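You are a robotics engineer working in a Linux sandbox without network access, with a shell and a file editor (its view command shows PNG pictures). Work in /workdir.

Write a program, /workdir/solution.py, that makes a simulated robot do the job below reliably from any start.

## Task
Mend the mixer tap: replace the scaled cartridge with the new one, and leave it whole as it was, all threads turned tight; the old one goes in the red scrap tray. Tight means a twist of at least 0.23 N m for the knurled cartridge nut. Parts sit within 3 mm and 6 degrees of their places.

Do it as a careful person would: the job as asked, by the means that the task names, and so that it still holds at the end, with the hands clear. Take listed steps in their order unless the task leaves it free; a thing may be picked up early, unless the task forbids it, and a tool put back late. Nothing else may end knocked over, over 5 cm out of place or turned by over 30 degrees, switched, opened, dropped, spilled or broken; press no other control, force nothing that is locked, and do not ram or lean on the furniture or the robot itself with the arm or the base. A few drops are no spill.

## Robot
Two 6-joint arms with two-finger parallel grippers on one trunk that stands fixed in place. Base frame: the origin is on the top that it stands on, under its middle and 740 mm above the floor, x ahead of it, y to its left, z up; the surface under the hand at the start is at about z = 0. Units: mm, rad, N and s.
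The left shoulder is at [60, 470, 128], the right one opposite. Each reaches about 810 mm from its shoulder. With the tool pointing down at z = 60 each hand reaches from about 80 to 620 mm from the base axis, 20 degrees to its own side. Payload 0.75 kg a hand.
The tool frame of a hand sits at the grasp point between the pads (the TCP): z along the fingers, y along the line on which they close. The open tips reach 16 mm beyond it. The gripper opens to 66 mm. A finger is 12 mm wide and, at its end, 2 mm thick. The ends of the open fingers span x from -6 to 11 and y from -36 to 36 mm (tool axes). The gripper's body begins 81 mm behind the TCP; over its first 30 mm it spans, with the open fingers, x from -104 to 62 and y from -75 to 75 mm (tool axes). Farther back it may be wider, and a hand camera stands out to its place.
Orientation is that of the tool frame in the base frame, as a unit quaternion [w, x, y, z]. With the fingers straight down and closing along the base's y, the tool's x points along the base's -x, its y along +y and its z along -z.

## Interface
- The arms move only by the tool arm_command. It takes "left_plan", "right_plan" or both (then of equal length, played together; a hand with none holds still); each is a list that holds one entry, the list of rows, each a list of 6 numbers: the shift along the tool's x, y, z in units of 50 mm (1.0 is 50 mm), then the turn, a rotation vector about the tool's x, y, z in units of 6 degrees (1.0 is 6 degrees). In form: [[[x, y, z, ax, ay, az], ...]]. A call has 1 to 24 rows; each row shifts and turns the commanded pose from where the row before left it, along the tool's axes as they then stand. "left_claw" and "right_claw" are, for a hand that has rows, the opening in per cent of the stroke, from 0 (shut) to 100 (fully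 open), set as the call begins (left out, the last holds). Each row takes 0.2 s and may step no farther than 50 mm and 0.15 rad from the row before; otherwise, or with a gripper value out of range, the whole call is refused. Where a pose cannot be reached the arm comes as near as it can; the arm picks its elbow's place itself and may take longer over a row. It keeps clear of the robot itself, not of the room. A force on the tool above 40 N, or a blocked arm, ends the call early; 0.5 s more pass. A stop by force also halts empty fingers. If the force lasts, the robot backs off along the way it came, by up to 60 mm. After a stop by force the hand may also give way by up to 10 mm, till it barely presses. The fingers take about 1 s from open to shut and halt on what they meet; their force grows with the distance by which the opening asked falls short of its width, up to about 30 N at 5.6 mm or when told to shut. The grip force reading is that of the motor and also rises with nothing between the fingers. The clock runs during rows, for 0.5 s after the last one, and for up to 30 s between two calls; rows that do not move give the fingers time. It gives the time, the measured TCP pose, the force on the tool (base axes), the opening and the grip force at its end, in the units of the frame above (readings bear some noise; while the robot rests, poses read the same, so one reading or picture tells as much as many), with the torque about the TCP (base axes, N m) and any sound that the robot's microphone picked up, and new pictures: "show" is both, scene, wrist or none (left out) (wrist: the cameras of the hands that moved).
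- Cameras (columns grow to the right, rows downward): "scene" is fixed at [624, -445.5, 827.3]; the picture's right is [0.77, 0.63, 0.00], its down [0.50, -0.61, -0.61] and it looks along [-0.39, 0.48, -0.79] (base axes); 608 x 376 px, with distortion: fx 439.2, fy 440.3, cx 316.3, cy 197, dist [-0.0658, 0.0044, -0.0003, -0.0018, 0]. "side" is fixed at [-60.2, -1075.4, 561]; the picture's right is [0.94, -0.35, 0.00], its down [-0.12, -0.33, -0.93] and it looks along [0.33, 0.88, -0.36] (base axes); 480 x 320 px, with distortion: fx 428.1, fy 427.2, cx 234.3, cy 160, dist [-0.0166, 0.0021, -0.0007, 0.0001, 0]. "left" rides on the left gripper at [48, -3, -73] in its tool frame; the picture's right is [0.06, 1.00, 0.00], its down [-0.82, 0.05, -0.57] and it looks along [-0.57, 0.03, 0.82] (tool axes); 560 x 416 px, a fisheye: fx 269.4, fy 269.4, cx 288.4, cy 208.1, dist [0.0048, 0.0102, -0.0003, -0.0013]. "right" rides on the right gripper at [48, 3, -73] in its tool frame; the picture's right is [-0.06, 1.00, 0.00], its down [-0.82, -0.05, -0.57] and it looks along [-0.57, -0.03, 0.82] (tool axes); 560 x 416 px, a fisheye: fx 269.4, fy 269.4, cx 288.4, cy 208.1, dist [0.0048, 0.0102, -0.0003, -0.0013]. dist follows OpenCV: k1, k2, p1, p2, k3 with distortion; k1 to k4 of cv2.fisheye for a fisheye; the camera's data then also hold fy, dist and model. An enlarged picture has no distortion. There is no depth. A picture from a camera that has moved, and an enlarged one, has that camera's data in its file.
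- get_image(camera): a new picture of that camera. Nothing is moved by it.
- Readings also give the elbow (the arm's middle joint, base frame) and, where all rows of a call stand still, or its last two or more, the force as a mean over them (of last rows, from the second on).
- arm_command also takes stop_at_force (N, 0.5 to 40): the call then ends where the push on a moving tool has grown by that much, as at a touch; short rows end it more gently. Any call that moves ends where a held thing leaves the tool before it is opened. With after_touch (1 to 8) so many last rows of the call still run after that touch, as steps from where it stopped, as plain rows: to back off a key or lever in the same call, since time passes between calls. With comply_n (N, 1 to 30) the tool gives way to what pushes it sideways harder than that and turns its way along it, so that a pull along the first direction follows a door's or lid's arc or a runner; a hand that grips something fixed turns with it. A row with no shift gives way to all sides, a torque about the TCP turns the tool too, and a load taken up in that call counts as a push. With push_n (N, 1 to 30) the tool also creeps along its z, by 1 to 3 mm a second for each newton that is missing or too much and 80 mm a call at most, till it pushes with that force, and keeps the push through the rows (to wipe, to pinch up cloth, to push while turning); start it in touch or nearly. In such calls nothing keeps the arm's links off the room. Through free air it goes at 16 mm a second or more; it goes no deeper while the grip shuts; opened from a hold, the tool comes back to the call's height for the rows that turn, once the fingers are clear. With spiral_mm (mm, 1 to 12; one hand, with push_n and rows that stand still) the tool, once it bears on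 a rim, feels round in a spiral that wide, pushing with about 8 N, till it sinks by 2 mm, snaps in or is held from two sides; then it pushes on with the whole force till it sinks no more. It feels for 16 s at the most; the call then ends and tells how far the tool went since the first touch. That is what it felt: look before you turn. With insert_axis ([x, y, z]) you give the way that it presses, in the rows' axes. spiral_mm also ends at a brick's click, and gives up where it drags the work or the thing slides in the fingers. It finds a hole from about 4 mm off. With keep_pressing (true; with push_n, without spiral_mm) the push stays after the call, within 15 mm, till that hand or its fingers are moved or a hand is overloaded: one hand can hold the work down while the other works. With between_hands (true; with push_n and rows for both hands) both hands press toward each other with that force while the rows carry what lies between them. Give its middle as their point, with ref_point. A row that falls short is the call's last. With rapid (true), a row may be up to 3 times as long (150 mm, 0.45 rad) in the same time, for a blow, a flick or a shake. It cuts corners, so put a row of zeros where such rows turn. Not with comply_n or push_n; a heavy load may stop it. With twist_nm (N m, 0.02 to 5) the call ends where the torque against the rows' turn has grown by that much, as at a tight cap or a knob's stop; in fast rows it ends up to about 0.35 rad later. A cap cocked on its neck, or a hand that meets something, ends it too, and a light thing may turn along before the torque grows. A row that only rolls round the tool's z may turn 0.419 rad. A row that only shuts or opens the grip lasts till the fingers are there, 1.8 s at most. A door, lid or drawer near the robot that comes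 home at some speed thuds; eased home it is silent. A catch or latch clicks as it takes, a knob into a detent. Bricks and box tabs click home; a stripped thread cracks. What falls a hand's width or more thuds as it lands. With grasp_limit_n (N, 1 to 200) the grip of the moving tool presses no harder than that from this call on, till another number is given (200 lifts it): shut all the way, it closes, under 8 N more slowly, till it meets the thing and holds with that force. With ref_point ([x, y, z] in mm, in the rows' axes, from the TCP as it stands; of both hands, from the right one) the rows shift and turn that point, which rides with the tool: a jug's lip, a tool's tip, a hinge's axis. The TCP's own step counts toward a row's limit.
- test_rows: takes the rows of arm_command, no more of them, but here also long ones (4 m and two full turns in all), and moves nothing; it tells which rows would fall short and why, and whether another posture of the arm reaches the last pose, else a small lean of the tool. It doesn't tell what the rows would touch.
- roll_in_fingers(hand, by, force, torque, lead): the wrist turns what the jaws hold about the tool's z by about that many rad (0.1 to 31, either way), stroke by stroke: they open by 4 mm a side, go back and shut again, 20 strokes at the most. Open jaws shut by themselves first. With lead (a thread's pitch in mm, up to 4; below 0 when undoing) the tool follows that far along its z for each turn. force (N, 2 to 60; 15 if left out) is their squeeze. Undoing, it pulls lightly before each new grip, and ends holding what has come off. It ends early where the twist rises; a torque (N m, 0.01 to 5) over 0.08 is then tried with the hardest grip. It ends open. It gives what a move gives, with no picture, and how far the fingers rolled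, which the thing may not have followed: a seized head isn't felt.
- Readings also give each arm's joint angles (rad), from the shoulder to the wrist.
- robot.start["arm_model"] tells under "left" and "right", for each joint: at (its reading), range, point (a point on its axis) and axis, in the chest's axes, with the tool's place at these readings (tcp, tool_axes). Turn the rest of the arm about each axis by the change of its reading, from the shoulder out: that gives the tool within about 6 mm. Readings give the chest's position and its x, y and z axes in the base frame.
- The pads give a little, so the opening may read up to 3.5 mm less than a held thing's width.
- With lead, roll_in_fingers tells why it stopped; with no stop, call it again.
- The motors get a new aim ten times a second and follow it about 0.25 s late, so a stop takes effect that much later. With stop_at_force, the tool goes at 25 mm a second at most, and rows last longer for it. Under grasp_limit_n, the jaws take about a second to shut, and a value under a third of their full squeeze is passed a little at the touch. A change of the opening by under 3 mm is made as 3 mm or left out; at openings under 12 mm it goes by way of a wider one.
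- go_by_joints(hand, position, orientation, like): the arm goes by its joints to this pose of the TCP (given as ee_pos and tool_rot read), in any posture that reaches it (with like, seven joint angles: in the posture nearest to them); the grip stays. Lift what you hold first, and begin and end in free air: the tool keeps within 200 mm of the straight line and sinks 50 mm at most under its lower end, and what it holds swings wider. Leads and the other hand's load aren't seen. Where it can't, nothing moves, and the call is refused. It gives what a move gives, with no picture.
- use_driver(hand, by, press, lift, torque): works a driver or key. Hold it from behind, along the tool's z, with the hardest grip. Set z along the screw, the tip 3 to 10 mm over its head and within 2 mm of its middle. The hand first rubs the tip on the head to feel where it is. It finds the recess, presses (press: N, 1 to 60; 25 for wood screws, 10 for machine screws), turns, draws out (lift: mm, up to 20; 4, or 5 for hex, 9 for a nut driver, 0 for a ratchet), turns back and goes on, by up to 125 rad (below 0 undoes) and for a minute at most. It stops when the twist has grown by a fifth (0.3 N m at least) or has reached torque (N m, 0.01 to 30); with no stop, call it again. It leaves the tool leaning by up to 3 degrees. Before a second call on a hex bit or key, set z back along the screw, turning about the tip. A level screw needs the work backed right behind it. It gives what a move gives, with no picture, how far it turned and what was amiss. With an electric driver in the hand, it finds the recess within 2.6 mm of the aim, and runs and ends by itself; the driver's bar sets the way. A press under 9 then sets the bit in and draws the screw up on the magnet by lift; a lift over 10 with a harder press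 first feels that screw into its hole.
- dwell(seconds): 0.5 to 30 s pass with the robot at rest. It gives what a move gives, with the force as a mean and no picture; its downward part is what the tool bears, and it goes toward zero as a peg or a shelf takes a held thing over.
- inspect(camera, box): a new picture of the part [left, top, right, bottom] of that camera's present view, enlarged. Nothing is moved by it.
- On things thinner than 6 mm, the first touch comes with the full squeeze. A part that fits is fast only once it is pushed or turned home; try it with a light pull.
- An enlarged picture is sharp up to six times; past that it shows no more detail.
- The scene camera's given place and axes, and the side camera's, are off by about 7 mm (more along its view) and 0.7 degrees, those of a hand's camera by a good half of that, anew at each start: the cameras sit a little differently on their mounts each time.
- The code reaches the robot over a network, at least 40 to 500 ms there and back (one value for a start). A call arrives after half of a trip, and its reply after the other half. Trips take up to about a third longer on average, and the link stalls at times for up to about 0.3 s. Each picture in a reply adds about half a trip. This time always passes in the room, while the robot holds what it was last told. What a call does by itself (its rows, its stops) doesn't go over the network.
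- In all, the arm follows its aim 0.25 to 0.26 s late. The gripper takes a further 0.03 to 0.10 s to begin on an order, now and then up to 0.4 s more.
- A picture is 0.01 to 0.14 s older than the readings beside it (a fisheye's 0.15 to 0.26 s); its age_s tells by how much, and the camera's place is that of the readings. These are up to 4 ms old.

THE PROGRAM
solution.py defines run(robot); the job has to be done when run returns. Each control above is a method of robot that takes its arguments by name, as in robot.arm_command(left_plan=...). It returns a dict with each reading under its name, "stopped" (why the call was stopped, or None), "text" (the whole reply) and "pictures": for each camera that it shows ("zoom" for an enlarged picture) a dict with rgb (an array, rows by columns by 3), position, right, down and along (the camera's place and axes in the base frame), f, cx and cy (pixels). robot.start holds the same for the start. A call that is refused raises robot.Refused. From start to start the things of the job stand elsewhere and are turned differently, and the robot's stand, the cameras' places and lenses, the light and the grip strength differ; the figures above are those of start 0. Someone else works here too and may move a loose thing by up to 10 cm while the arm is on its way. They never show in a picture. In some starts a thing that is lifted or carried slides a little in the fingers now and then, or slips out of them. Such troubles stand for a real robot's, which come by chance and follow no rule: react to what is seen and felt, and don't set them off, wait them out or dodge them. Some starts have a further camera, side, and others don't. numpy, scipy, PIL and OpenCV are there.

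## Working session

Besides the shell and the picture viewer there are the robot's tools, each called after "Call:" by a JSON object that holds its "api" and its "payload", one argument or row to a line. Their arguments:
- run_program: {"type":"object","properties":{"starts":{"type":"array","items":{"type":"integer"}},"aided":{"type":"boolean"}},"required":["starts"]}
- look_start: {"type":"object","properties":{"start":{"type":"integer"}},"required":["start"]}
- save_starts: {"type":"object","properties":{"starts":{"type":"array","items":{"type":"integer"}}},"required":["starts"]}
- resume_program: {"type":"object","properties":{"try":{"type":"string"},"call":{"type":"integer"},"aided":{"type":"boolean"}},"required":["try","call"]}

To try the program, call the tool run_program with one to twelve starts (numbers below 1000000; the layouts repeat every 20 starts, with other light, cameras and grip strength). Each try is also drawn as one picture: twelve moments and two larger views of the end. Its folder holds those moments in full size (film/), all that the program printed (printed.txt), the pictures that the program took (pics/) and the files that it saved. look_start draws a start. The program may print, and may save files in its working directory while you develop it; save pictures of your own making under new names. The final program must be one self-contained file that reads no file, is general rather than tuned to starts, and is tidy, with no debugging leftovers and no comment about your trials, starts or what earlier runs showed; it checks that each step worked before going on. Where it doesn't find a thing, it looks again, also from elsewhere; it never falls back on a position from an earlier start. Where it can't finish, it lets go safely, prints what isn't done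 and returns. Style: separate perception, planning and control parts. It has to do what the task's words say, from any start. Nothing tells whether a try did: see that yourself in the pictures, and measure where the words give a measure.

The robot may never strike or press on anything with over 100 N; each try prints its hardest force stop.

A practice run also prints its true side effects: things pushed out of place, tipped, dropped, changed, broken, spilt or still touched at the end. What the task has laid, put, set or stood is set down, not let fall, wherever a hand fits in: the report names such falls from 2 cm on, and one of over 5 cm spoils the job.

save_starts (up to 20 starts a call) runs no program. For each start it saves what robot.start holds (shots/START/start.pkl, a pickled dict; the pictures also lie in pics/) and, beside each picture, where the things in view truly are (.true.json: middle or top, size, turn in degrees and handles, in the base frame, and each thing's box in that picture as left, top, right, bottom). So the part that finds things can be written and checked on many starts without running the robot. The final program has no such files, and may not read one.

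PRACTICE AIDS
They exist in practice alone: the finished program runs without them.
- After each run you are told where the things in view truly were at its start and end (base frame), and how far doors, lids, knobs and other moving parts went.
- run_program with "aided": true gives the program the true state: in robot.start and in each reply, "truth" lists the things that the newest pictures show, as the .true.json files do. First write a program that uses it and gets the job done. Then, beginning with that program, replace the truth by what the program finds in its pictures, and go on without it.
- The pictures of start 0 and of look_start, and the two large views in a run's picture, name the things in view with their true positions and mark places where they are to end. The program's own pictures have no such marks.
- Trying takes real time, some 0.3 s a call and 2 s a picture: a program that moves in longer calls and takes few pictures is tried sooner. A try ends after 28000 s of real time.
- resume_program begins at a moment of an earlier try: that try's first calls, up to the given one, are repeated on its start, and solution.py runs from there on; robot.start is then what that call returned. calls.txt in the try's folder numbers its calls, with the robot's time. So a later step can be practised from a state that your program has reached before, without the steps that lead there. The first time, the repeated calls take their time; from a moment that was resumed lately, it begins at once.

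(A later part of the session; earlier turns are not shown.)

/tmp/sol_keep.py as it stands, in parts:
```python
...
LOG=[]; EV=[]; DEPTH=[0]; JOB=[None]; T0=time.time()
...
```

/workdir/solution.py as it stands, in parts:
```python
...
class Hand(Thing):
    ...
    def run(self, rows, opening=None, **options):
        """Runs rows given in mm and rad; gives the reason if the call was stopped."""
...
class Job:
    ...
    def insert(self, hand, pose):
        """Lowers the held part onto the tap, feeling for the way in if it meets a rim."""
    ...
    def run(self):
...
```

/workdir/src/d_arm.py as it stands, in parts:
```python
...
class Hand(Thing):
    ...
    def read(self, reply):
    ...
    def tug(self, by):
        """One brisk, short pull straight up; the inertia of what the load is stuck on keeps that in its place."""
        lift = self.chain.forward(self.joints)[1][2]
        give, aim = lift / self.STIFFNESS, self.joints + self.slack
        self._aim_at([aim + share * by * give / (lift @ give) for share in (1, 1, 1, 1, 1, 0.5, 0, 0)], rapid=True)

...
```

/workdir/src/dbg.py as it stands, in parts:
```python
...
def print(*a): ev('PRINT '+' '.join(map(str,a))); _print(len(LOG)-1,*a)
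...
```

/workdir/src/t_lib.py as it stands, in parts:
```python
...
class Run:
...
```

View /workdir/v/a.png

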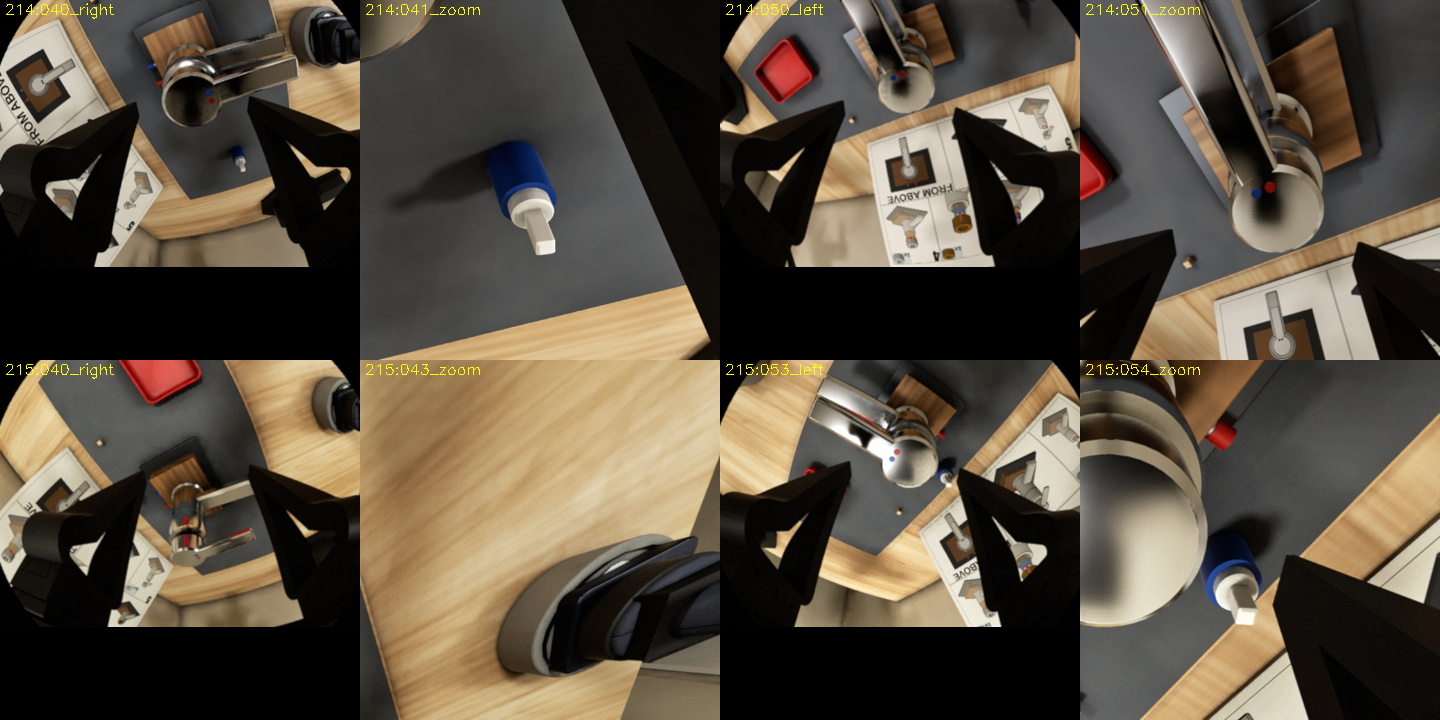

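```bash
cd /workdir && cat runs/05[0-9]_*/printed.txt runs/06*/printed.txt | grep -o "the [a-z ]* slipped out" | sort | uniq -c; ls -d runs/05[0-9]_* runs/06* | wc -l; for d in runs/04*_* runs/05*_* runs/06*; do [ -f $d/trace.txt ] && grep -B3 "slipped out" $d/trace.txt | grep -E "left the tool|slipped" | tr -s ' ' | cut -c1-110 | sed "s|^|$(basename $d) |"; done | tail -50; cat runs/06[4-6]*/printed.txt | sed 's/^[0-9]* //' | sort | uniq -c | sort -rn
```

```text
      9 the lever slipped out
      4 the nut slipped out
137
043_start41 231 PRINT Trouble: the old cartridge slipped out of the fingers
043_start41 343 PRINT Trouble: the nut slipped out of the fingers
043_start43 73 PRINT Trouble: the cover slipped out of the fingers
043_start43 278 PRINT Trouble: the nut slipped out of the fingers
043_start45 73 PRINT Trouble: the cover slipped out of the fingers
043_start45 237 PRINT Trouble: the new cartridge slipped out of the fingers
043_start46 209 PRINT Trouble: the old cartridge slipped out of the fingers
043_start46 301 PRINT Trouble: the new cartridge slipped out of the fingers
043_start50 209 PRINT Trouble: the old cartridge slipped out of the fingers
043_start52 241 PRINT Trouble: the new cartridge slipped out of the fingers
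043_start55 174 PRINT Trouble: the nut slipped out of the fingers
043_start55 263 PRINT Trouble: the old cartridge slipped out of the fingers
043_start55 403 PRINT Trouble: the new cartridge slipped out of the fingers
045_start40 75 PRINT Trouble: the cover slipped out of the fingers
045_start40 213 PRINT Trouble: the old cartridge slipped out of the fingers
045_start41 210 PRINT Trouble: the old cartridge slipped out of the fingers
045_start41 313 PRINT Trouble: the nut slipped out of the fingers
045_start43 74 PRINT Trouble: the cover slipped out of the fingers
045_start43 284 PRINT Trouble: the nut slipped out of the fingers
045_start43 302 !! stopped in row 1 (left hand): the held thing left the tool; the commanded pose is now the measured one
045_start43 302 PRINT Trouble: the nut slipped out of the fingers
045_start45 71 PRINT Trouble: the cover slipped out of the fingers
045_start45 234 PRINT Trouble: the new cartridge slipped out of the fingers
045_start46 205 PRINT Trouble: the old cartridge slipped out of the fingers
045_start46 272 PRINT Trouble: the new cartridge slipped out of the fingers
045_start50 219 PRINT Trouble: the old cartridge slipped out of the fingers
045_start52 237 PRINT Trouble: the new cartridge slipped out of the fingers
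045_start52 337 PRINT Trouble: the nut slipped out of the fingers
045_start55 220 PRINT Trouble: the old cartridge slipped out of the fingers
045_start55 310 PRINT Trouble: the new cartridge slipped out of the fingers
047_start115 212 !! stopped in row 1 (left hand): the held thing left the tool; the commanded pose is now the measured one
047_start115 212 PRINT Trouble: the nut slipped out of the fingers
047_start115 235 !! stopped in row 9 (left hand): the held thing left the tool; the commanded pose is now the measured one
047_start115 235 PRINT Trouble: the nut slipped out of the fingers
049_start107 55 !! stopped in row 7 (left hand): the held thing left the tool; the commanded pose is now the measured one
049_start107 55 PRINT Trouble: the lever slipped out of the fingers
050_start115 44 !! stopped in row 14 (left hand): the held thing left the tool; the commanded pose is now the measured one
050_start115 44 PRINT Trouble: the lever slipped out of the fingers
051_start107 162 !! stopped in row 1 (left hand): the held thing left the tool; the commanded pose is now the measured one
051_start107 162 PRINT Trouble: the lever slipped out of the fingers
055_start139 23 !! heard: pop | stopped in row 5 (left hand): the held thing left the tool; the commanded pose is now the m
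055_start139 23 PRINT Trouble: the lever slipped out of the fingers
063_start180 322 !! stopped in row 4 (left hand): the held thing left the tool; the commanded pose is now the measured one
063_start180 322 PRINT Trouble: the nut slipped out of the fingers
063_start198 182 !! stopped in row 2 (right hand): the held thing left the tool; the commanded pose is now the measured one
063_start198 182 PRINT Trouble: the nut slipped out of the fingers
063_start198 205 !! stopped in row 8 (right hand): the held thing left the tool; the commanded pose is now the measured one
063_start198 205 PRINT Trouble: the nut slipped out of the fingers
065_start205 67 !! heard: pop | stopped in row 5 (left hand): the held thing left the tool; the commanded pose is now the m
065_start205 67 PRINT Trouble: the lever slipped out of the fingers
     36 The tap is mended.
      4 Trouble: the left hand has no free way to its goal
      3 Trouble: the lever slipped out of the fingers
      2 Trouble: the new cartridge has moved
      1 calls 595 pics 120 clock 1038.2 real 1762 cpu 129
      1 calls 574 pics 104 clock 990.3 real 1628 cpu 70
      1 calls 562 pics 105 clock 1062.3 real 1741 cpu 71
      1 calls 555 pics 95 clock 1017.7 real 1638 cpu 67
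      1 calls 547 pics 95 clock 1063.2 real 1687 cpu 52
      1 calls 547 pics 91 clock 919.7 real 1510 cpu 56
      1 calls 547 pics 91 clock 908.7 real 1497 cpu 47
      1 calls 541 pics 95 clock 878.3 real 1488 cpu 64
      1 calls 535 pics 102 clock 957.9 real 1599 cpu 73
      1 calls 534 pics 92 clock 933.9 real 1529 cpu 50
      1 calls 534 pics 102 clock 862.0 real 1461 cpu 82
      1 calls 520 pics 91 clock 805.0 real 1397 cpu 56
      1 Trouble: the nut slipped out of the fingers
      1 Trouble: the new cartridge is not where it was put
      1 Trouble: the new cartridge is not where it was
      1 Trouble: the lever is not where it was
      1 Trouble: the lever has shifted in the fingers
      1 Trouble: the lever does not come free
      1 Trouble: the fingers did not close squarely on the new cartridge
      1 Trouble: the cover is not where it was
```

```bash
cd /workdir && for d in runs/05[5-9]*_* runs/06*; do [ -f $d/trace.txt ] || continue; n=$(grep -n "tug(" $d/trace.txt | tail -1 | cut -d: -f1); [ -z "$n" ] && { echo "$(basename $d) no tug"; continue; }; c=$(grep -c "tug(" $d/trace.txt); g=$(head -$n $d/trace.txt | grep "set_fingers(0)" | tail -1 | tr -s ' ' | sed 's/.*-> //'); m=$(tail -n +$n $d/trace.txt | grep "measure lever.*inhand" | head -1 | tr -s ' ' | sed 's/.*measure lever //; s/\[[^]]*\] y[-0-9]* //'); echo "$(basename $d | sed s/_start/_/) n$c $g | $m"; done | cut -c1-130
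```

```text
055_132 n1 38.1 at [ 2.5 -0.7 165.6] | 0.77 t0.3 d[-0.2 0. 0. 0.1 0.2 -0.3] inhand [2.5 0.3 7.2]
055_133 n1 39.4 at [ 0.9 -1.7 165. ] | 0.74 t3.4 d[ 1.4 0.1 2.5 -0.8 2.8 1.8] inhand [2.8 0. 9.1]
055_134 n1 39.3 at [ 0.8 -1.6 166.4] | 0.78 t0.6 d[-0. -0. 0.3 -0.5 0.7 0.6] inhand [2. 0.2 8.2]
055_135 n1 39.1 at [ 2.8 0.1 166.9] | 0.79 t0.5 d[ 0.6 0.3 1.3 -0.2 0.5 0.3] inhand [4.1 0.1 9.5]
055_136 n1 39.2 at [ 1.9 -2.2 167.2] | 0.75 t1.4 d[ 0.3 0.2 0.2 -0.2 1.5 0. ] inhand [3.1 0.2 9. ]
055_137 n1 39.2 at [ 4.3 1.2 165.6] | 0.79 t0.6 d[ 0.7 0.2 1.9 -0.3 1.4 0.8] inhand [2.5 0.1 9.3]
055_138 n1 39.3 at [ 2.2 -1.2 167.1] | 0.82 t0.9 d[0.8 0.1 2.7 0.1 1.1 1.6] inhand [ 3.7 0.1 11.3]
055_139 n1 39.2 at [ 0.4 0.7 167.8] | 0.79 t1.1 d[-0.1 -0.6 -0.1 0.1 -0.2 -0. ] inhand [2.2 0.1 8.1]
055_140 n1 39.2 at [ -1.1 0.9 168.5] | 0.71 t2.7 d[ 1.5 0.3 1.8 -0.4 3.2 1. ] inhand [ 3.5 0.1 11.8]
055_141 n1 39.2 at [ 1.1 -1.3 164.5] | 0.81 t0.0 d[-0.2 -0.2 0.2 -0.1 0.1 0.8] inhand [1.5 0.2 6.4]
055_142 n1 39.2 at [ -0.2 0.5 163.7] | 0.74 t0.1 d[-0.2 -0.1 0.5 -0.1 0.4 -0.3] inhand [0.4 0.1 6. ]
055_143 n1 39.1 at [ 2.8 -3.2 166.5] | 0.80 t2.0 d[-0.1 -0.5 0.3 -0.3 1.5 0. ] inhand [3.1 0.2 8.7]
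056_120 n1 39.2 at [ -0.7 1.4 168.5] | 0.70 t1.0 d[ 0.1 0.2 0.4 -0.1 1.3 -0.1] inhand [ 3.4 0.1 10.8]
056_123 n2 39.0 at [ 2.5 -0.8 166.6] | 0.67 t0.5 d[ 0.1 -0.6 0.2 0.2 0.5 0.9] inhand [2. 0.1 8.7]
056_126 n1 39.1 at [ 1.6 -1.9 168.8] | 0.69 t2.8 d[ 0.1 -0.1 3.5 -0.2 3. 0.8] inhand [ 2.6 0.1 13.8]
056_129 n2 39.3 at [ 3. 0.2 165.4] | 0.67 t3.8 d[ 1.3 0.2 2.7 -0.5 3.1 0.9] inhand [3.2 0.1 9.7]
056_132 n2 39.0 at [ 2.1 -0.6 166.3] | 0.62 t1.7 d[ 0. 0.2 3.8 -0.2 1.9 -0.6] inhand [ 1.5 0.4 12. ]
056_135 n1 39.1 at [ 3.1 0.4 167.3] | 0.77 t0.6 d[ 0.7 0.6 1.2 -0.3 1. -0. ] inhand [4.3 0.2 9.7]
056_140 n2 39.2 at [ 5.8 0.6 169.5] | 0.46 t0.5 d[0. 0. 0. 0. 0. 0.] inhand [ 3.1 0.4 10.5]
056_141 n2 39.2 at [ 2. -0.4 165.6] | 0.35 t0.1 d[0. 0. 0. 0. 0. 0.] inhand [1.8 0.1 7.4]
057_120 n1 39.2 at [ 0.1 1.2 166.2] | 0.70 t0.4 d[ 0.4 0.2 0.5 -0.1 1. -0.2] inhand [3.6 0.1 8.4]
057_125 n1 39.2 at [ 1.1 -1.8 164.5] | 0.85 t0.4 d[-0.2 0.1 0.4 -0.4 0.2 0.6] inhand [2.4 0.2 6.4]
057_129 n1 39.0 at [ 1. -0.6 165.5] | 0.74 t1.6 d[ 0.9 0.2 2.1 -0.5 2.1 0.2] inhand [2.8 0.2 9.4]
057_140 n1 39.2 at [ -1.2 1.3 163.1] | 0.62 t10.3 d[ 2.3 -0. 2.1 0.3 3.4 2.9] inhand [2.1 0.1 8.3]
058_144 n1 39.4 at [ 1.1 -0.3 165.1] | 0.75 t0.4 d[-0.4 0.3 0.3 -0.2 0.1 0.1] inhand [1.8 0.3 6.6]
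058_145 n1 39.2 at [ 0.6 -1.3 167.7] | 0.65 t2.3 d[-0.3 -0. 3.6 -0.2 1.6 0.9] inhand [ 1. 0.1 12.9]
058_146 n1 38.4 at [ 1.7 -1.1 167.5] | 0.75 t0.2 d[-0.1 -0.1 0.2 -0.2 0.5 0.1] inhand [2.4 0.2 9.3]
058_147 n1 39.4 at [ 2.1 -2.6 168.6] | 0.74 t1.6 d[ 0.3 -0.1 0.2 -0.2 1.4 0.6] inhand [ 3.6 0.2 10.5]
058_148 n1 39.1 at [ 1.1 -0.6 164.9] | 0.74 t1.5 d[-0.6 -0.1 0.5 -0.2 -0.8 -0.3] inhand [1.8 0.2 6.6]
058_149 n1 38.4 at [ 1.2 -0.5 164.8] | 0.76 t0.8 d[-0.4 0.2 0.1 -0.3 -0.3 0.1] inhand [2.1 0.2 6.2]
058_150 n1 39.4 at [ 0.4 0.5 167.5] | 0.64 t1.7 d[ 0.5 0.3 1.6 -0.3 1.9 0.7] inhand [ 3. 0.2 11. ]
058_151 n1 39.4 at [ 1. -1.5 163.7] | 0.78 t0.5 d[-0.2 -0.1 0.2 -0.3 -0.2 -0.2] inhand [1.6 0.4 5.4]
058_152 n1 39.2 at [ 2.9 -1.7 165.8] | 0.76 t2.2 d[ 1.1 0.2 2.1 -0. 2.1 1. ] inhand [3.9 0.2 9.5]
058_153 n1 39.3 at [ 1.8 -2.3 168.2] | 0.69 t3.1 d[ 0.8 0.2 2.1 -0.3 3.1 -0.1] inhand [ 3. 0.2 12.1]
058_154 n1 39.0 at [ 1.5 -1.2 168.6] | 0.77 t0.6 d[ 0.4 -0.1 1. -0.2 0.9 0.1] inhand [ 2.8 0.2 11.1]
058_155 n1 39.1 at [ 2.4 -0.6 168. ] | 0.74 t2.3 d[0.9 0.5 1. 0.1 2.2 0.5] inhand [ 4.1 0.2 10.6]
062_171 n1 39.4 at [ 0.8 -1.7 166.3] | 0.75 t1.9 d[ 0.7 0.2 3.2 -1.2 0.9 1.6] inhand [ 2.7 0.1 10.9]
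062_176 n1 39.2 at [ 0.8 -1.4 168. ] | 0.69 t1.7 d[ 0.4 -0.1 2.1 -0.2 1.5 0.5] inhand [ 2.3 0.2 11.8]
062_178 n1 39.1 at [ 0.2 0.3 168. ] | 0.88 t0.3 d[ 0.3 -0.1 -0.1 -0. 0. -0.6] inhand [2.7 0.1 9.2]
063_178 n1 39.1 at [ 1.6 -1.8 166.2] | 0.77 t0.3 d[ 0.4 0. 0.2 -0.1 0.2 -0. ] inhand [3.5 0.2 7.7]
063_180 n1 39.2 at [ -1.3 1.6 167.2] | 0.47 t0.9 d[0. 0. 0. 0. 0. 0.] inhand [2.3 0.1 9.5]
063_191 n1 39.3 at [ 2.3 -2. 167.2] | 0.72 t0.4 d[-0.1 0.2 0.7 0.2 0.1 -0.4] inhand [3.5 0.3 9.4]
063_194 n1 39.2 at [ 1.5 -1.4 167. ] | 0.84 t0.7 d[-0.2 0. 0.5 -0.2 0.4 0.7] inhand [2.3 0.1 8.8]
063_197 n1 39.1 at [ 2.3 -1.9 164.2] | 0.82 t1.4 d[ 0.9 -0.1 2.1 -0.5 1.9 0.2] inhand [3. 0.2 7.9]
063_198 n1 39.0 at [ 1.2 -1.3 166.8] | 0.71 t1.8 d[-0.6 0. 0.9 0.1 -2.1 2.1] inhand [2.9 0.2 9.2]
065_195 n1 39.2 at [ 1.9 -1.7 168.3] | 0.76 t1.2 d[0.3 0.2 0.3 0. 1. 0. ] inhand [ 3.2 0.1 10.1]
065_196 n1 39.3 at [ 3. -0.5 168. ] | 0.80 t0.8 d[ 0.1 -0.1 -0.1 -0.2 0.4 -0.3] inhand [3.9 0.3 9.4]
065_199 n1 39.2 at [ -0.7 1.1 166.7] | 0.73 t0.8 d[ 0.1 -0.1 0.5 -0.1 0.2 -0.5] inhand [2.6 0.1 9.5]
065_200 n1 39.2 at [ -0.8 1.2 165.3] | 0.71 t0.1 d[0.3 0.2 0.4 0. 0.5 0.4] inhand [1.4 0.1 7. ]
065_201 n1 39.1 at [ 0.8 -1.6 166.1] | 0.78 t2.1 d[ 1.4 -0.2 3.5 -0.3 1.9 1.2] inhand [ 3.1 0.2 11.1]
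065_202 n1 39.4 at [ -0.5 0.5 165.3] | 0.69 t1.3 d[ 0.7 0.1 0.7 -0.4 1.4 1. ] inhand [1.9 0.1 7.3]
065_start203 no tug
065_204 n1 39.0 at [ 1.7 -0.5 166.2] | 0.71 t1.2 d[0.5 0.1 1.3 0. 0.8 0.4] inhand [2.5 0.1 9.3]
065_start205 no tug
065_206 n1 39.3 at [ 1. -1.5 164.7] | 0.84 t0.1 d[ 0.3 0.2 0.2 -0.3 0.2 0.7] inhand [2.2 0.3 6.5]
065_207 n1 39.0 at [ 1.1 -0.3 166.4] | 0.71 t2.4 d[ 1.1 -0. 1.8 -0.4 2. -0.3] inhand [2.9 0.2 9.9]
065_208 n1 39.4 at [ 1.6 -1.5 168.5] | 0.66 t2.0 d[-0.8 -0.1 3.5 -0.3 2.1 -0.7] inhand [ 2.4 0.3 13.5]
```

```bash
cd /workdir/src && sed -n 1,110p b_scene.py; grep -n "LEVER" b_shapes.py; grep -n "^PADS" *.py
```

```text
ROUND, FOUND = 360, 0.5
AROUND, SQUARE, ENDWISE = (np.arange(count) * 2 * np.pi / count for count in (12, 4, 2))

# A place where the pads may hold a part: its pose in the part's frame, the width there, and the hand's headings.
Hold = namedtuple("Hold", "pose width headings")


class Part(Thing):
    """A loose part of the tap.

    seat, entry and clear are the heights of its foot where it sits on the tap, where its close fit begins and where it
    is free of the tap; at rest it lies there before it is screwed or pressed home. It may be mounted in any of the
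    turns. It is laid once a hand has set it down, as against let it fall. Of its holds only the first serves while it
    stands on its foot; width is that of the last one used. lying and inverted are the stances in which it may land,
    righted those in which to let it go so that it stands.
    """

    def __init__(self, name, shape, seat, entry, clear, sides, turns, holds):
        super().__init__(name, shape, sides=sides)
        self.seat, self.entry, self.clear, self.rest, self.turns = seat, entry, clear, seat, turns
        self.holds, self.width, self.laid, self.failed_grips = holds, holds[0].width, False, []
        self.radius, self.height = shape.cylinders[0][0], max(solid[-1] for solid in [*shape.cylinders, *shape.boxes])
        points = grid(steps(84, 12), steps(24, 12), 17)[:, :3]
        self.footprint = points[shape.distance(points) < 5] * [1, 1, 0]
        self.lying = [frame(turn([0, np.pi / 2, 0]), [-self.height / 2, 0, self.radius])]
        self.inverted = [frame(turn([np.pi, 0, 0]), self.height * UP)] if self.height < 2 * self.radius else []
        self.righted = [np.eye(4)]

    @property
    def stances(self):
        return [np.eye(4)] + self.lying + self.inverted

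    @property
    def stands(self):
        return tilt_of(self.placed) < 0.7


class Scene:
    """What is known of the things on the board. A thing is found when the share FOUND of its edges is met."""

    def __init__(self):
        self.board, self.tap, self.tray = Thing("board", BOARD), Thing("tap", TAP), Thing("scrap tray", TRAY, sides=2)
        hub = Hold(upright(13.5 * UP), 39, np.r_[steps(0.5, 0.25), steps(0.5, 0.25) + np.pi])
        handle_edges = Hold(upright([-66, 0, 12.5]), 17.5, ENDWISE)
        handle_faces = Hold(frame(turn([np.pi / 2, 0, 0]), [-36, 0, 18.5]), 7.5, ENDWISE)
        stem = Hold(upright(50 * UP), 7, SQUARE)
        self.lever = Part("lever", LEVER, 145, 159, 159, 1, [0], [hub, handle_edges, handle_faces])
        self.cover = Part("cover", COVER, 107, 134, 159, ROUND, [0], [Hold(upright(21 * UP), 47, AROUND)])
        self.nut = Part("nut", NUT, 108, 120, 159, ROUND, AROUND, [Hold(upright(15.5 * UP), 39.4, AROUND)])
        self.old = Part("old cartridge", OLD_CARTRIDGE, 101, 117, 117, 4, SQUARE, [stem])
        self.new = Part("new cartridge", NEW_CARTRIDGE, 101, 117, 117, 4, SQUARE, [stem])
        self.nut.rest, self.lever.rest = 113, 146
        self.lever.lying = [self.lever.lying[0] @ upright((0, 0, 0), roll) for roll in (-1.72, 1.72)]
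        self.lever.righted = [frame(turn(tilt), 20 * np.sin(np.linalg.norm(tilt)) * UP)
                              for tilt in ([0, 0.96, 0], [0.7, 0, 0], [-0.7, 0, 0])]
        self.things = [self.board, self.tap, self.lever, self.cover, self.nut, self.old]
        for part in self.things[2:]:
            part.parent, part.pose = self.tap, upright(part.seat * UP)

    @property
    def landmarks(self):
        return [self.board, self.tap] + [thing for thing in self.things if thing.parent is self.tap]

    def in_tray(self, point):
        return self.tray in self.things and (np.abs(carry(inverse(self.tray.pose), point)[:2]) < (42, 55)).all()

    def over_tap(self, thing):
        return thing.placed[2, 3] > 60 and np.hypot(*gap(thing.placed, self.tap.pose)[:2]) < 30

    def sits(self, part):
        """Tells whether the part, as last measured, is in its place on the tap."""
        askew = max(abs(wrapped(yaw_of(part.pose), 2 * np.pi / part.sides)), tilt_of(part.pose))
        off = part.pose[:3, 3] - part.rest * UP
        return part.parent is self.tap and np.hypot(*off[:2]) < 2.5 and off[2] < 2.5 and askew < np.radians(4)

    def floor(self, point):
        """The height of what a thing at this point would rest on."""
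        if point[2] > BLOCK_TOP:
            return BLOCK_TOP
        on_board = -150 < point[0] < 130 and abs(point[1]) < 330
        return BOARD_TOP * on_board + TRAY_FLOOR * self.in_tray(point)

    def has_room(self, thing, pose):
        """Tells whether the thing could rest at the pose: not inside the tap, and not in the air beside it."""
        way = self.tap.shape.distance(carry(inverse(self.tap.pose) @ pose, thing.shape.middle[None]))[0]
        return 6 < way and (way < 35 or carry(pose, thing.shape.middle)[2] < BLOCK_TOP)

    def forget(self, thing):
        """Strikes a thing that is no longer where it was from the list of known things."""
        thing.attach(None)
        self.things = [other for other in self.things if other is not thing]

    def locate(self, camera, views, doubt=3.0):
        """Corrects the pose of the camera's hand, which is off by about doubt mm, by the edges of board and tap."""
        spreads = {camera.parent: np.repeat([doubt, doubt / 200], 3)}
        if views[0].fisheye:
            fit(camera, views[:1], [self.board], self.things, spreads, np.geomspace(0.012 * min(doubt, 5), 0.008, 4))
            spreads[self.tap] = np.array([2, 2, 0, 0, 0, 0.03])
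        return fit(camera, views, self.landmarks, self.things, spreads, [0.025, 0.014, 0.008, 0.004])

    def locate_anew(self, camera, view):
        """The same for a hand whose pose is only roughly known."""
        turns = grid(about_x=steps(0.2, 0.02), about_y=steps(0.2, 0.02), about_z=steps(0.15, 0.03))
        search(camera, view, self.board, self.things, camera.parent, turns, 0.022)
        self.locate(camera, [view], 15)
        return self.locate(camera, [view])

    def locate_by_tap(self, camera, view):
26:LEVER = Shape(cylinders=[(20, 0.4, 20), (18, 0.4, 22)],
c_chain.py:70:PADS = np.array([3.0, 0.0, 9.0])
```

```bash
cd /workdir/src && cat rep.py; sed -n 1,60p t_lib.py; python - <<'E'
from t_lib import *
for n,ids in (('065_205',range(64,69)),('055_139',range(21,25)),('065_208',None)):
    R=Run(n)
    if ids is None:
        i=[i for i,l in enumerate(R.LOG) if l[1].get('rapid')][0]; ids=range(i-2,i+2)
    print('==',n)
    for i in ids:
        name,k,r,st=R.LOG[i]
        s='left' if 'left_plan' in k else 'right'
        print(i,name,{a:(np.round(np.array(b)[0][:,:3]*50,1).tolist() if 'plan' in a and k.get('rapid') else '' if 'plan' in a else b) for a,b in k.items()}, r['clock'],r[s+'_ee_pos'],r[s+'_opening'],r[s+'_finger_force'],r[s+'_contact_force'],r['stopped'])
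E
```

```text
from t_lib import *
# compact report of runs: rep.py 31 [starts]
for d in sorted(glob.glob(f'/workdir/runs/{int(sys.argv[1]):03d}_start*'),key=lambda d:int(d.split('start')[1])):
    s=d.split('start')[1]
    if sys.argv[2:] and s not in sys.argv[2:]: continue
    L=open(d+'/trace.txt').read().split('\n'); print('==',s)
    tw=[l.split('Tz')[1].split()[0] for l in L if 'roll(-0.025' in l]
    for l in L:
        t=' '.join(l.split())
        if 'PRINT' in t or 'press(' in t or 'follow_tap' in t or ('!!' in t and 'heard: snap' not in t and 'heard: pop' not in t and 'torque grew' not in t): print('  ',t[:150])
    low=[(l.split()[0],l.split('measure ')[1].split('[')[0]) for l in L if 'measure ' in l and 0.4<float(l.split('[')[0].split()[-1])<0.58]
    print('   twists',' '.join(tw),'| bear',[l.split('bear(')[1].split(')')[0] for l in L if 'bear(-' in l][-1:],'| low',' '.join(a+':'+b.strip() for a,b in low))
import sys,pickle,json,time,glob; sys.path.insert(0,'../dev')
exec(''.join(open('/workdir/src/'+f).read() for f in('a_geo.py','b_see.py','b_shapes.py','b_scene.py','c_chain.py','d_arm.py','e_job.py')))
from mont import mont
np.set_printoptions(precision=2,suppress=True,linewidth=200)
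def overlay(pic,camera,targets,things,scale=1,gamma=.8,view=None):
    v=view or View(pic); im=cv2.resize(np.clip(255*(pic['rgb']/255)**gamma,0,255).astype(np.uint8),None,fx=scale,fy=scale,interpolation=cv2.INTER_CUBIC)
    for t in targets:
        for e,_ in visible_edges(t,camera,things):
            uv=v.project(carry(inverse(camera.placed)@t.placed,e[:,0]))
            for u in uv[v.shows(uv)]: cv2.circle(im,tuple(np.round(((u+.5)*scale-.5)*8).astype(int).tolist()),9,(0,255,0),-1,cv2.LINE_AA,3)
    return im
def start(s):
    S=pickle.load(open(f'../shots/{s}/start.pkl','rb')); T={}
    for c in S['pictures']:
        for t in json.load(open(f'../shots/{s}/pics/000_{c}.true.json'))['things']: T[t['name']]=t
    return S,T
def rpose(r,h): w,x,y,z=r[h+'_tool_rot']; return frame(Rotation.from_quat([x,y,z,w]).as_matrix(),r[h+'_ee_pos'])
class Run:
    def __init__(s,name):
        a,b=(name.split('_')+['*'])[:2]; s.dir=sorted(glob.glob(f'/workdir/runs/{int(a):03d}_start{b}'))[0]
        s.LOG,s.EV=pickle.load(open(s.dir+'/log.pkl','rb'))
    def pic(s,i):
        c,p=list(s.LOG[i][2]['pictures'].items())[0]; return s.LOG[i][1].get('camera',c),dict(p,rgb=cv2.imdecode(p['rgb'],1))
    def state(s,i,after=True):
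        """scene + camera as known after (or before) the work on picture i"""
        if after:
            j=i
            while j+1<len(s.LOG) and s.LOG[j+1][0]=='inspect' and s.LOG[j][0]=='get_image': j+=1
            E=[e for e in s.EV if e[0]==j and e[1].strip().startswith(('measure','locate'))]; S=E[-1][2] if E else s.LOG[i][3]
        else: S=s.LOG[i][3]
        sc=Scene(); N={t.name:t for t in vars(sc).values() if isinstance(t,Thing)}; cams={}
        for h in('left','right'):
            H=N[h+' hand']=Thing(h+' hand',Shape(),S[h+' hand'][0]); H.opening=S[h+' hand'][2]; cams[h]=Thing('camera',Shape(),S[h+' hand'][1],H)
        sc.things=[N[n] for n in S if not n.endswith('hand')]
        for t in sc.things: t.pose,t.parent=S[t.name][0],N.get(S[t.name][1])
        sc.N=N
        return sc,cams[s.LOG[i][1]['camera']]
    def view(s,i,cam):
        v=View(s.pic(i)[1])
        for o in finger_outlines(cam.parent.opening): v.cover(carry(inverse(cam.pose),loop(o,3)[None,:,0]),0.012)
        return v
    def show(s,i,w=600,raw=False):
        sc,cam=s.state(i); p=s.pic(i)[1]
        return overlay(p,cam,[] if raw else sc.things,sc.things,w/p['rgb'].shape[1],view=s.view(i,cam))
    def truth(s,i):
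        return {t['name']:t for t in s.LOG[i][2].get('truth',[])}
def job_at(R,i):
    """a Job with the scene and the hands as they were before call i"""
    class Rb: Refused=RuntimeError
    rb=Rb(); st=dict(R.LOG[0][2]); st['pictures']={c:dict(p,rgb=cv2.imdecode(p['rgb'],1)) for c,p in st['pictures'].items()}; rb.start=st
    S=R.LOG[i][3]; r=next(l[2] for l in R.LOG[i-1::-1] if 'left_ee_pos' in l[2]); J=Job(rb); sc=J.scene
    o=next(l for l in open(R.dir+'/trace.txt') if 'locate' in l); base=None
    ee=np.array(st['left_ee_pos'])+st['right_ee_pos']; S0=next(l[3] for l in R.LOG if l[3] and 'left hand' in l[3]); d=(ee-S0['left hand'][0][:3,3]-S0['right hand'][0][:3,3])/2
    base=inverse(upright([220+50*round((d[0]-220)/50),-20+50*round((d[1]+20)/50),0]))
    N={t.name:t for t in vars(sc).values() if isinstance(t,Thing)}
    for h in('left','right'):
        H=N[h+' hand']=Hand(rb,h,base,st); H.read(r); H.pose=S[h+' hand'][0]; H.learn(False); H.camera.pose=S[h+' hand'][1]; J.hands.append(H)
    sc.things=[N[n] for n in S if not n.endswith('hand')]
    for t in sc.things: t.pose,t.parent=S[t.name][0],N.get(S[t.name][1])
    return J
== 065_205
64 arm_command {'left_plan': ''} 169.4 [321.5, 30.9, 167.2] 65.9 0.1 [2.0, -2.9, 3.5] None
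65 arm_command {'left_plan': '', 'left_claw': 0.0} 171.3 [321.0, 30.2, 167.0] 39.2 33.0 [5.1, -6.0, 6.6] None
66 arm_command {'left_plan': ''} 172.6 [320.9, 30.2, 167.2] 39.2 33.0 [-2.5, 4.5, -19.7] None
67 arm_command {'left_plan': [[-10.4, -2.6, -49.5], [-0.0, 0.0, 0.0], [-0.0, 0.0, 0.0], [-0.0, 0.0, 0.0], [-0.0, 0.0, 0.0], [7.2, 2.5, 24.3], [7.0, 2.4, 24.1], [-0.0, -0.0, 0.0]], 'rapid': True} 174.5 [325.3, 24.7, 229.7] 0.0 25.9 [4.6, -9.2, 6.2] stopped in row 5 (left hand): the held thing left the tool; the commanded pose is now the measured one
68 arm_command {'left_plan': '', 'left_claw': 37.878787878787875} 176.8 [325.5, 23.9, 229.0] 25.2 0.0 [5.5, -8.8, 5.2] None
== 055_139
21 arm_command {'left_plan': '', 'left_claw': 0.0} 34.7 [370.9, -15.9, 164.0] 39.2 32.1 [-1.1, 2.9, 2.2] None
22 arm_command {'left_plan': ''} 35.9 [371.0, -16.0, 164.0] 39.2 32.3 [0.0, -1.0, -11.7] None
23 arm_command {'left_plan': [[-29.8, -0.8, -42.2], [-0.0, -0.0, -0.0], [-0.0, -0.0, -0.0], [-0.0, -0.0, -0.0], [-0.0, -0.0, -0.0], [16.6, 1.4, 19.9], [16.3, 1.4, 19.9], [0.0, 0.0, 0.0]], 'rapid': True} 37.5 [379.3, -18.7, 226.6] 0.0 25.9 [-3.9, 5.6, -3.3] stopped in row 5 (left hand): the held thing left the tool; the commanded pose is now the measured one
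24 arm_command {'left_plan': '', 'left_claw': 37.878787878787875} 39.3 [379.0, -18.9, 226.5] 24.8 0.1 [1.7, -3.8, 1.4] None
== 065_208
68 arm_command {'left_plan': '', 'left_claw': 0.0} 182.9 [371.7, 30.3, 168.8] 39.4 32.2 [6.7, -9.2, 11.9] None
69 arm_command {'left_plan': ''} 184.3 [371.8, 30.4, 168.9] 39.4 32.8 [0.6, -0.9, -12.4] None
70 arm_command {'left_plan': [[-18.0, 0.8, -48.4], [0.0, 0.0, 0.0], [0.0, 0.0, 0.0], [0.0, 0.0, 0.0], [0.0, 0.0, 0.0], [11.1, 0.5, 23.4], [10.8, 0.5, 23.3], [0.0, 0.0, 0.0]], 'rapid': True} 186.7 [374.4, 32.0, 192.2] 39.2 32.4 [0.2, -1.8, 4.2] None
71 arm_command {'left_plan': ''} 188.1 [373.8, 32.6, 186.2] 39.2 32.2 [7.8, -14.4, 3.9] None
```

```bash
cd /workdir/src && cat > x20.py <<'E'
# throwaway: replays logged calls of a tug with changes.  x20.py run first_call lower_mm scale
from t_lib import *
R=Run(sys.argv[1]); a=int(sys.argv[2]); low=float(sys.argv[3]); sc=float(sys.argv[4])
i=[i for i,l in enumerate(R.LOG) if l[1].get('rapid')][0]
calls=[R.LOG[j][1] for j in range(a+1,i+1)]
s='left' if 'left_plan' in calls[-1] else 'right'
calls[-1]=dict(calls[-1],**{s+'_plan':(np.array(calls[-1][s+'_plan'])*sc).tolist()})
if low: calls.insert(0,{s+'_plan':[[[0,0,low/150,0,0,0]]*3]})
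calls.append({s+'_plan':[[[0]*6]*2],'show':'both'})
open('/workdir/solution.py','w').write(f'''def run(robot):
    for k in {calls!r}:
        r=robot.arm_command(**k); s={s!r}
        print(r['clock'],r[s+'_ee_pos'],r[s+'_opening'],r[s+'_contact_force'],r.get('heard'),r['stopped'])
''')
E
python x20.py 065_205 64 0 1; wc /workdir/solution.py
```

```text
   4  108 1765 /workdir/solution.py
```

Call:
{"api": "resume_program", "payload": {
  "try": "065_start205",
  "call": 64
}}

```text
start 205: the program ran to its end; ended at 176 s after 4 calls; force stops 0; side effects: none; picture: runs/067_start205/film.png
truly, at the start (base frame, mm): new cartridge middle [262.0, 220.0, 38.0], turned -61.0 degrees; cartridge cover middle [320.0, 30.0, 124.0], turned -90.0 degrees; mixer lever middle [291.0, 30.0, 156.0], turned -90.0 degrees; mixer scrap top [255.0, -175.0, 13.0], turned -90.0 degrees; basin mixer tap middle [292.0, 30.0, 63.0], turned -90.0 degrees; red scrap tray middle [255.0, -175.0, 20.0], turned -90.0 degrees; grey work board middle [310.0, 30.0, 11.0], turned -90.0 degrees; tap leaflet middle [574.0, -16.0, 133.0], turned -87.0 degrees
truly, at the end (base frame, mm): new cartridge middle [262.0, 220.0, 38.0], turned -61.0 degrees; cartridge cover middle [322.0, 31.0, 124.0], turned -91.0 degrees; knurled cartridge nut middle [321.0, 30.0, 121.0], turned -90.0 degrees; mixer lever middle [197.0, -120.0, 20.0], turned 132.0 degrees; scaled cartridge middle [321.0, 30.0, 130.0], turned -90.0 degrees; mixer scrap top [258.0, -179.0, 13.0], turned -90.0 degrees; basin mixer tap middle [292.0, 30.0, 63.0], turned -90.0 degrees; grey work board middle [310.0, 30.0, 11.0], turned -90.0 degrees; tap leaflet middle [574.0, -16.0, 133.0], turned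 -87.0 degrees; red scrap tray middle [258.0, -179.0, 20.0], turned -90.0 degrees
171.3 [321.2, 30.1, 167.1] 39.2 [4.2, -6.6, 6.6] None None
172.6 [321.1, 30.1, 167.2] 39.2 [-2.2, 5.2, -19.7] None None
174.6 [325.5, 24.7, 230.7] 0.0 [6.0, -10.0, 5.3] pop, thud stopped in row 6 (left hand): the held thing left the tool; the commanded pose is now the measured one
175.6 [325.5, 24.7, 230.6] 0.0 [4.6, -10.0, 5.1] None None
```

```bash
cd /workdir/src && python x20.py 065_205 64 5 1
```

```text
(no output)
```

Call:
{"api": "resume_program", "payload": {
  "try": "065_start205",
  "call": 64
}}

```text
start 205: the program ran to its end; ended at 176 s after 5 calls; force stops 1, the hardest at 40 N; side effects: mixer lever is still touched; picture: runs/068_start205/film.png
truly, at the start (base frame, mm): new cartridge middle [262.0, 220.0, 38.0], turned -61.0 degrees; cartridge cover middle [320.0, 30.0, 124.0], turned -90.0 degrees; mixer lever middle [291.0, 30.0, 156.0], turned -90.0 degrees; mixer scrap top [255.0, -175.0, 13.0], turned -90.0 degrees; basin mixer tap middle [292.0, 30.0, 63.0], turned -90.0 degrees; red scrap tray middle [255.0, -175.0, 20.0], turned -90.0 degrees; grey work board middle [310.0, 30.0, 11.0], turned -90.0 degrees; tap leaflet middle [574.0, -16.0, 133.0], turned -87.0 degrees
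truly, at the end (base frame, mm): new cartridge middle [262.0, 220.0, 38.0], turned -61.0 degrees; cartridge cover middle [321.0, 30.0, 124.0], turned -91.0 degrees; knurled cartridge nut middle [321.0, 30.0, 121.0], turned -91.0 degrees; mixer lever middle [295.0, 23.0, 181.0], turned -91.0 degrees; scaled cartridge middle [321.0, 30.0, 130.0], turned -91.0 degrees; mixer scrap top [255.0, -175.0, 13.0], turned -90.0 degrees; basin mixer tap middle [293.0, 30.0, 63.0], turned -91.0 degrees; grey work board middle [310.0, 30.0, 11.0], turned -90.0 degrees; tap leaflet middle [574.0, -16.0, 133.0], turned -87.0 degrees; red scrap tray middle [255.0, -175.0, 20.0], turned -90.0 degrees
170.6 [321.7, 30.4, 162.8] 65.9 [2.4, -4.0, 4.4] None None
172.6 [321.6, 29.9, 161.8] 39.2 [4.3, -7.9, 7.5] None None
173.8 [321.4, 29.9, 161.9] 39.2 [-1.2, 0.8, -18.9] None None
175.1 [325.0, 22.6, 189.7] 39.2 [-3.4, 5.0, -0.3] pop stopped in row 4 (left hand): the force on the tool passed its limit at 40 N (the readings are from after the stop); the commanded pose is now the measured one
176.1 [325.0, 22.6, 189.5] 39.2 [-0.2, 0.9, 1.8] None None
```

```bash
cd /workdir/src && python - <<'E'
s=open('x20.py').read()
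s=s.replace("calls.append({s+'_plan':[[[0]*6]*2],'show':'both'})","calls+=[{s+'_plan':[[[0,0,-0.15,0,0,0]]*6]},{s+'_plan':[[[0,0.15,0,0,0,0]]*20]},{s+'_plan':[[[0,-0.15,0,0,0,0]]*20]},{s+'_plan':[[[0]*6]*20]},{s+'_plan':[[[0]*6]*2],'show':'both'}]")
open('x20.py','w').write(s)
E
python x20.py 065_205 64 5 1
```

```text
(no output)
```

Call:
{"api": "resume_program", "payload": {
  "try": "065_start205",
  "call": 64
}}

```text
start 205: the program ran to its end; ended at 192 s after 9 calls; force stops 1, the hardest at 40 N; side effects: mixer lever is still touched; picture: runs/069_start205/film.png
truly, at the start (base frame, mm): new cartridge middle [262.0, 220.0, 38.0], turned -61.0 degrees; cartridge cover middle [320.0, 30.0, 124.0], turned -90.0 degrees; mixer lever middle [291.0, 30.0, 156.0], turned -90.0 degrees; mixer scrap top [255.0, -175.0, 13.0], turned -90.0 degrees; basin mixer tap middle [292.0, 30.0, 63.0], turned -90.0 degrees; red scrap tray middle [255.0, -175.0, 20.0], turned -90.0 degrees; grey work board middle [310.0, 30.0, 11.0], turned -90.0 degrees; tap leaflet middle [574.0, -16.0, 133.0], turned -87.0 degrees
truly, at the end (base frame, mm): new cartridge middle [262.0, 220.0, 38.0], turned -61.0 degrees; cartridge cover middle [321.0, 30.0, 124.0], turned -91.0 degrees; knurled cartridge nut middle [321.0, 30.0, 121.0], turned -91.0 degrees; mixer lever middle [290.0, 29.0, 223.0], turned -91.0 degrees; scaled cartridge middle [321.0, 30.0, 130.0], turned -91.0 degrees; mixer scrap top [255.0, -175.0, 13.0], turned -90.0 degrees; basin mixer tap middle [293.0, 30.0, 63.0], turned -91.0 degrees; grey work board middle [310.0, 30.0, 11.0], turned -90.0 degrees; tap leaflet middle [574.0, -16.0, 133.0], turned -87.0 degrees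; red scrap tray middle [255.0, -175.0, 20.0], turned -90.0 degrees
170.6 [321.7, 30.4, 162.8] 65.9 [2.4, -4.0, 4.4] None None
172.6 [321.6, 29.9, 161.8] 39.2 [4.3, -7.9, 7.5] None None
173.8 [321.4, 29.9, 161.9] 39.2 [-1.2, 0.8, -18.9] None None
175.1 [325.0, 22.6, 189.7] 39.2 [-3.4, 5.0, -0.3] pop stopped in row 4 (left hand): the force on the tool passed its limit at 40 N (the readings are from after the stop); the commanded pose is now the measured one
176.9 [320.3, 27.7, 231.3] 39.2 [-8.7, 16.1, -8.8] None None
181.6 [392.8, 157.0, 218.3] 39.2 [11.1, -12.7, 2.9] None None
186.2 [320.1, 29.0, 230.7] 39.2 [-8.4, 16.0, -9.2] None None
190.8 [320.4, 28.6, 231.0] 39.2 [-6.1, 12.6, -6.4] None None
191.9 [320.4, 28.5, 231.0] 39.2 [-6.2, 10.7, -6.0] None None
```

```bash
cd /workdir/src && python x20.py 055_139 20 0 1
```

```text
(no output)
```

Call:
{"api": "resume_program", "payload": {
  "try": "055_start139",
  "call": 20
}}

```text
start 139: the program ran to its end; ended at 54 s after 8 calls; force stops 0; side effects: none; picture: runs/070_start139/film.png
truly, at the start (base frame, mm): new cartridge middle [372.0, 190.0, 38.0], turned 88.0 degrees; cartridge cover middle [370.0, -20.0, 124.0], turned -90.0 degrees; mixer lever middle [341.0, -20.0, 156.0], turned -90.0 degrees; mixer scrap top [305.0, -225.0, 13.0], turned -90.0 degrees; basin mixer tap middle [342.0, -20.0, 63.0], turned -90.0 degrees; red scrap tray middle [305.0, -225.0, 20.0], turned -90.0 degrees; grey work board middle [360.0, -20.0, 11.0], turned -90.0 degrees; tap leaflet middle [633.0, -36.0, 133.0], turned -91.0 degrees
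truly, at the end (base frame, mm): new cartridge middle [372.0, 190.0, 38.0], turned 88.0 degrees; cartridge cover middle [371.0, -22.0, 124.0], turned -91.0 degrees; mixer lever middle [343.0, -16.0, 157.0], turned -99.0 degrees; mixer scrap top [305.0, -225.0, 13.0], turned -90.0 degrees; basin mixer tap middle [343.0, -20.0, 63.0], turned -91.0 degrees; grey work board middle [360.0, -20.0, 11.0], turned -90.0 degrees; red scrap tray middle [305.0, -225.0, 20.0], turned -90.0 degrees; tap leaflet middle [633.0, -36.0, 133.0], turned -91.0 degrees
34.7 [370.7, -16.0, 164.0] 39.2 [-1.5, 1.8, 3.2] None None
35.9 [370.8, -16.1, 164.0] 39.2 [0.4, -0.2, -13.7] None None
37.6 [377.9, -19.0, 226.5] 0.0 [0.5, -4.2, 2.1] pop stopped in row 5 (left hand): the held thing left the tool; the commanded pose is now the measured one
39.3 [359.8, -6.8, 250.4] 0.0 [3.7, -5.4, -4.5] None None
43.9 [429.0, 125.8, 250.5] 0.0 [10.5, -11.4, 3.9] None None
48.5 [357.9, -3.6, 266.1] 0.0 [-6.0, 15.0, -7.5] None None
53.0 [358.1, -4.0, 266.5] 0.0 [-5.5, 11.5, -6.2] None None
54.0 [358.1, -4.1, 266.6] 0.0 [-5.0, 11.4, -5.0] None None
```

```bash
cd /workdir/src && python x20.py 055_139 20 3.5 1
```

```text
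(no output)
```

Call:
{"api": "resume_program", "payload": {
  "try": "055_start139",
  "call": 20
}}

```text
start 139: the program ran to its end; ended at 56 s after 9 calls; force stops 0; side effects: mixer lever is still touched; picture: runs/071_start139/film.png
truly, at the start (base frame, mm): new cartridge middle [372.0, 190.0, 38.0], turned 88.0 degrees; cartridge cover middle [370.0, -20.0, 124.0], turned -90.0 degrees; mixer lever middle [341.0, -20.0, 156.0], turned -90.0 degrees; mixer scrap top [305.0, -225.0, 13.0], turned -90.0 degrees; basin mixer tap middle [342.0, -20.0, 63.0], turned -90.0 degrees; red scrap tray middle [305.0, -225.0, 20.0], turned -90.0 degrees; grey work board middle [360.0, -20.0, 11.0], turned -90.0 degrees; tap leaflet middle [633.0, -36.0, 133.0], turned -91.0 degrees
truly, at the end (base frame, mm): new cartridge middle [372.0, 190.0, 38.0], turned 88.0 degrees; cartridge cover middle [371.0, -20.0, 124.0], turned -91.0 degrees; knurled cartridge nut middle [372.0, -21.0, 121.0], turned -91.0 degrees; mixer lever middle [324.0, -7.0, 217.0], turned -91.0 degrees; scaled cartridge middle [372.0, -21.0, 130.0], turned -91.0 degrees; mixer scrap top [305.0, -225.0, 13.0], turned -90.0 degrees; basin mixer tap middle [343.0, -20.0, 63.0], turned -91.0 degrees; grey work board middle [360.0, -20.0, 11.0], turned -90.0 degrees; red scrap tray middle [305.0, -225.0, 20.0], turned -90.0 degrees; tap leaflet middle [633.0, -36.0, 133.0], turned -91.0 degrees
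34.0 [371.3, -16.4, 162.5] 65.9 [0.1, -2.4, 6.0] None None
35.9 [371.6, -16.3, 160.4] 39.2 [0.9, -2.8, 7.2] None None
37.0 [371.6, -16.4, 160.4] 39.2 [-0.8, 0.7, -14.5] None None
39.2 [374.0, -19.3, 176.7] 39.2 [9.6, -18.6, 3.2] pop None
40.9 [357.6, -7.1, 208.1] 39.2 [4.1, -7.4, -5.3] None None
45.5 [426.4, 123.9, 213.4] 39.2 [10.2, -11.7, 1.6] None None
50.0 [355.0, -3.7, 223.2] 39.2 [-7.2, 15.7, -7.0] None None
54.6 [355.2, -4.1, 223.7] 39.2 [-5.9, 11.3, -5.1] None None
55.6 [355.2, -4.2, 223.7] 39.2 [-4.6, 10.9, -5.4] None None
```

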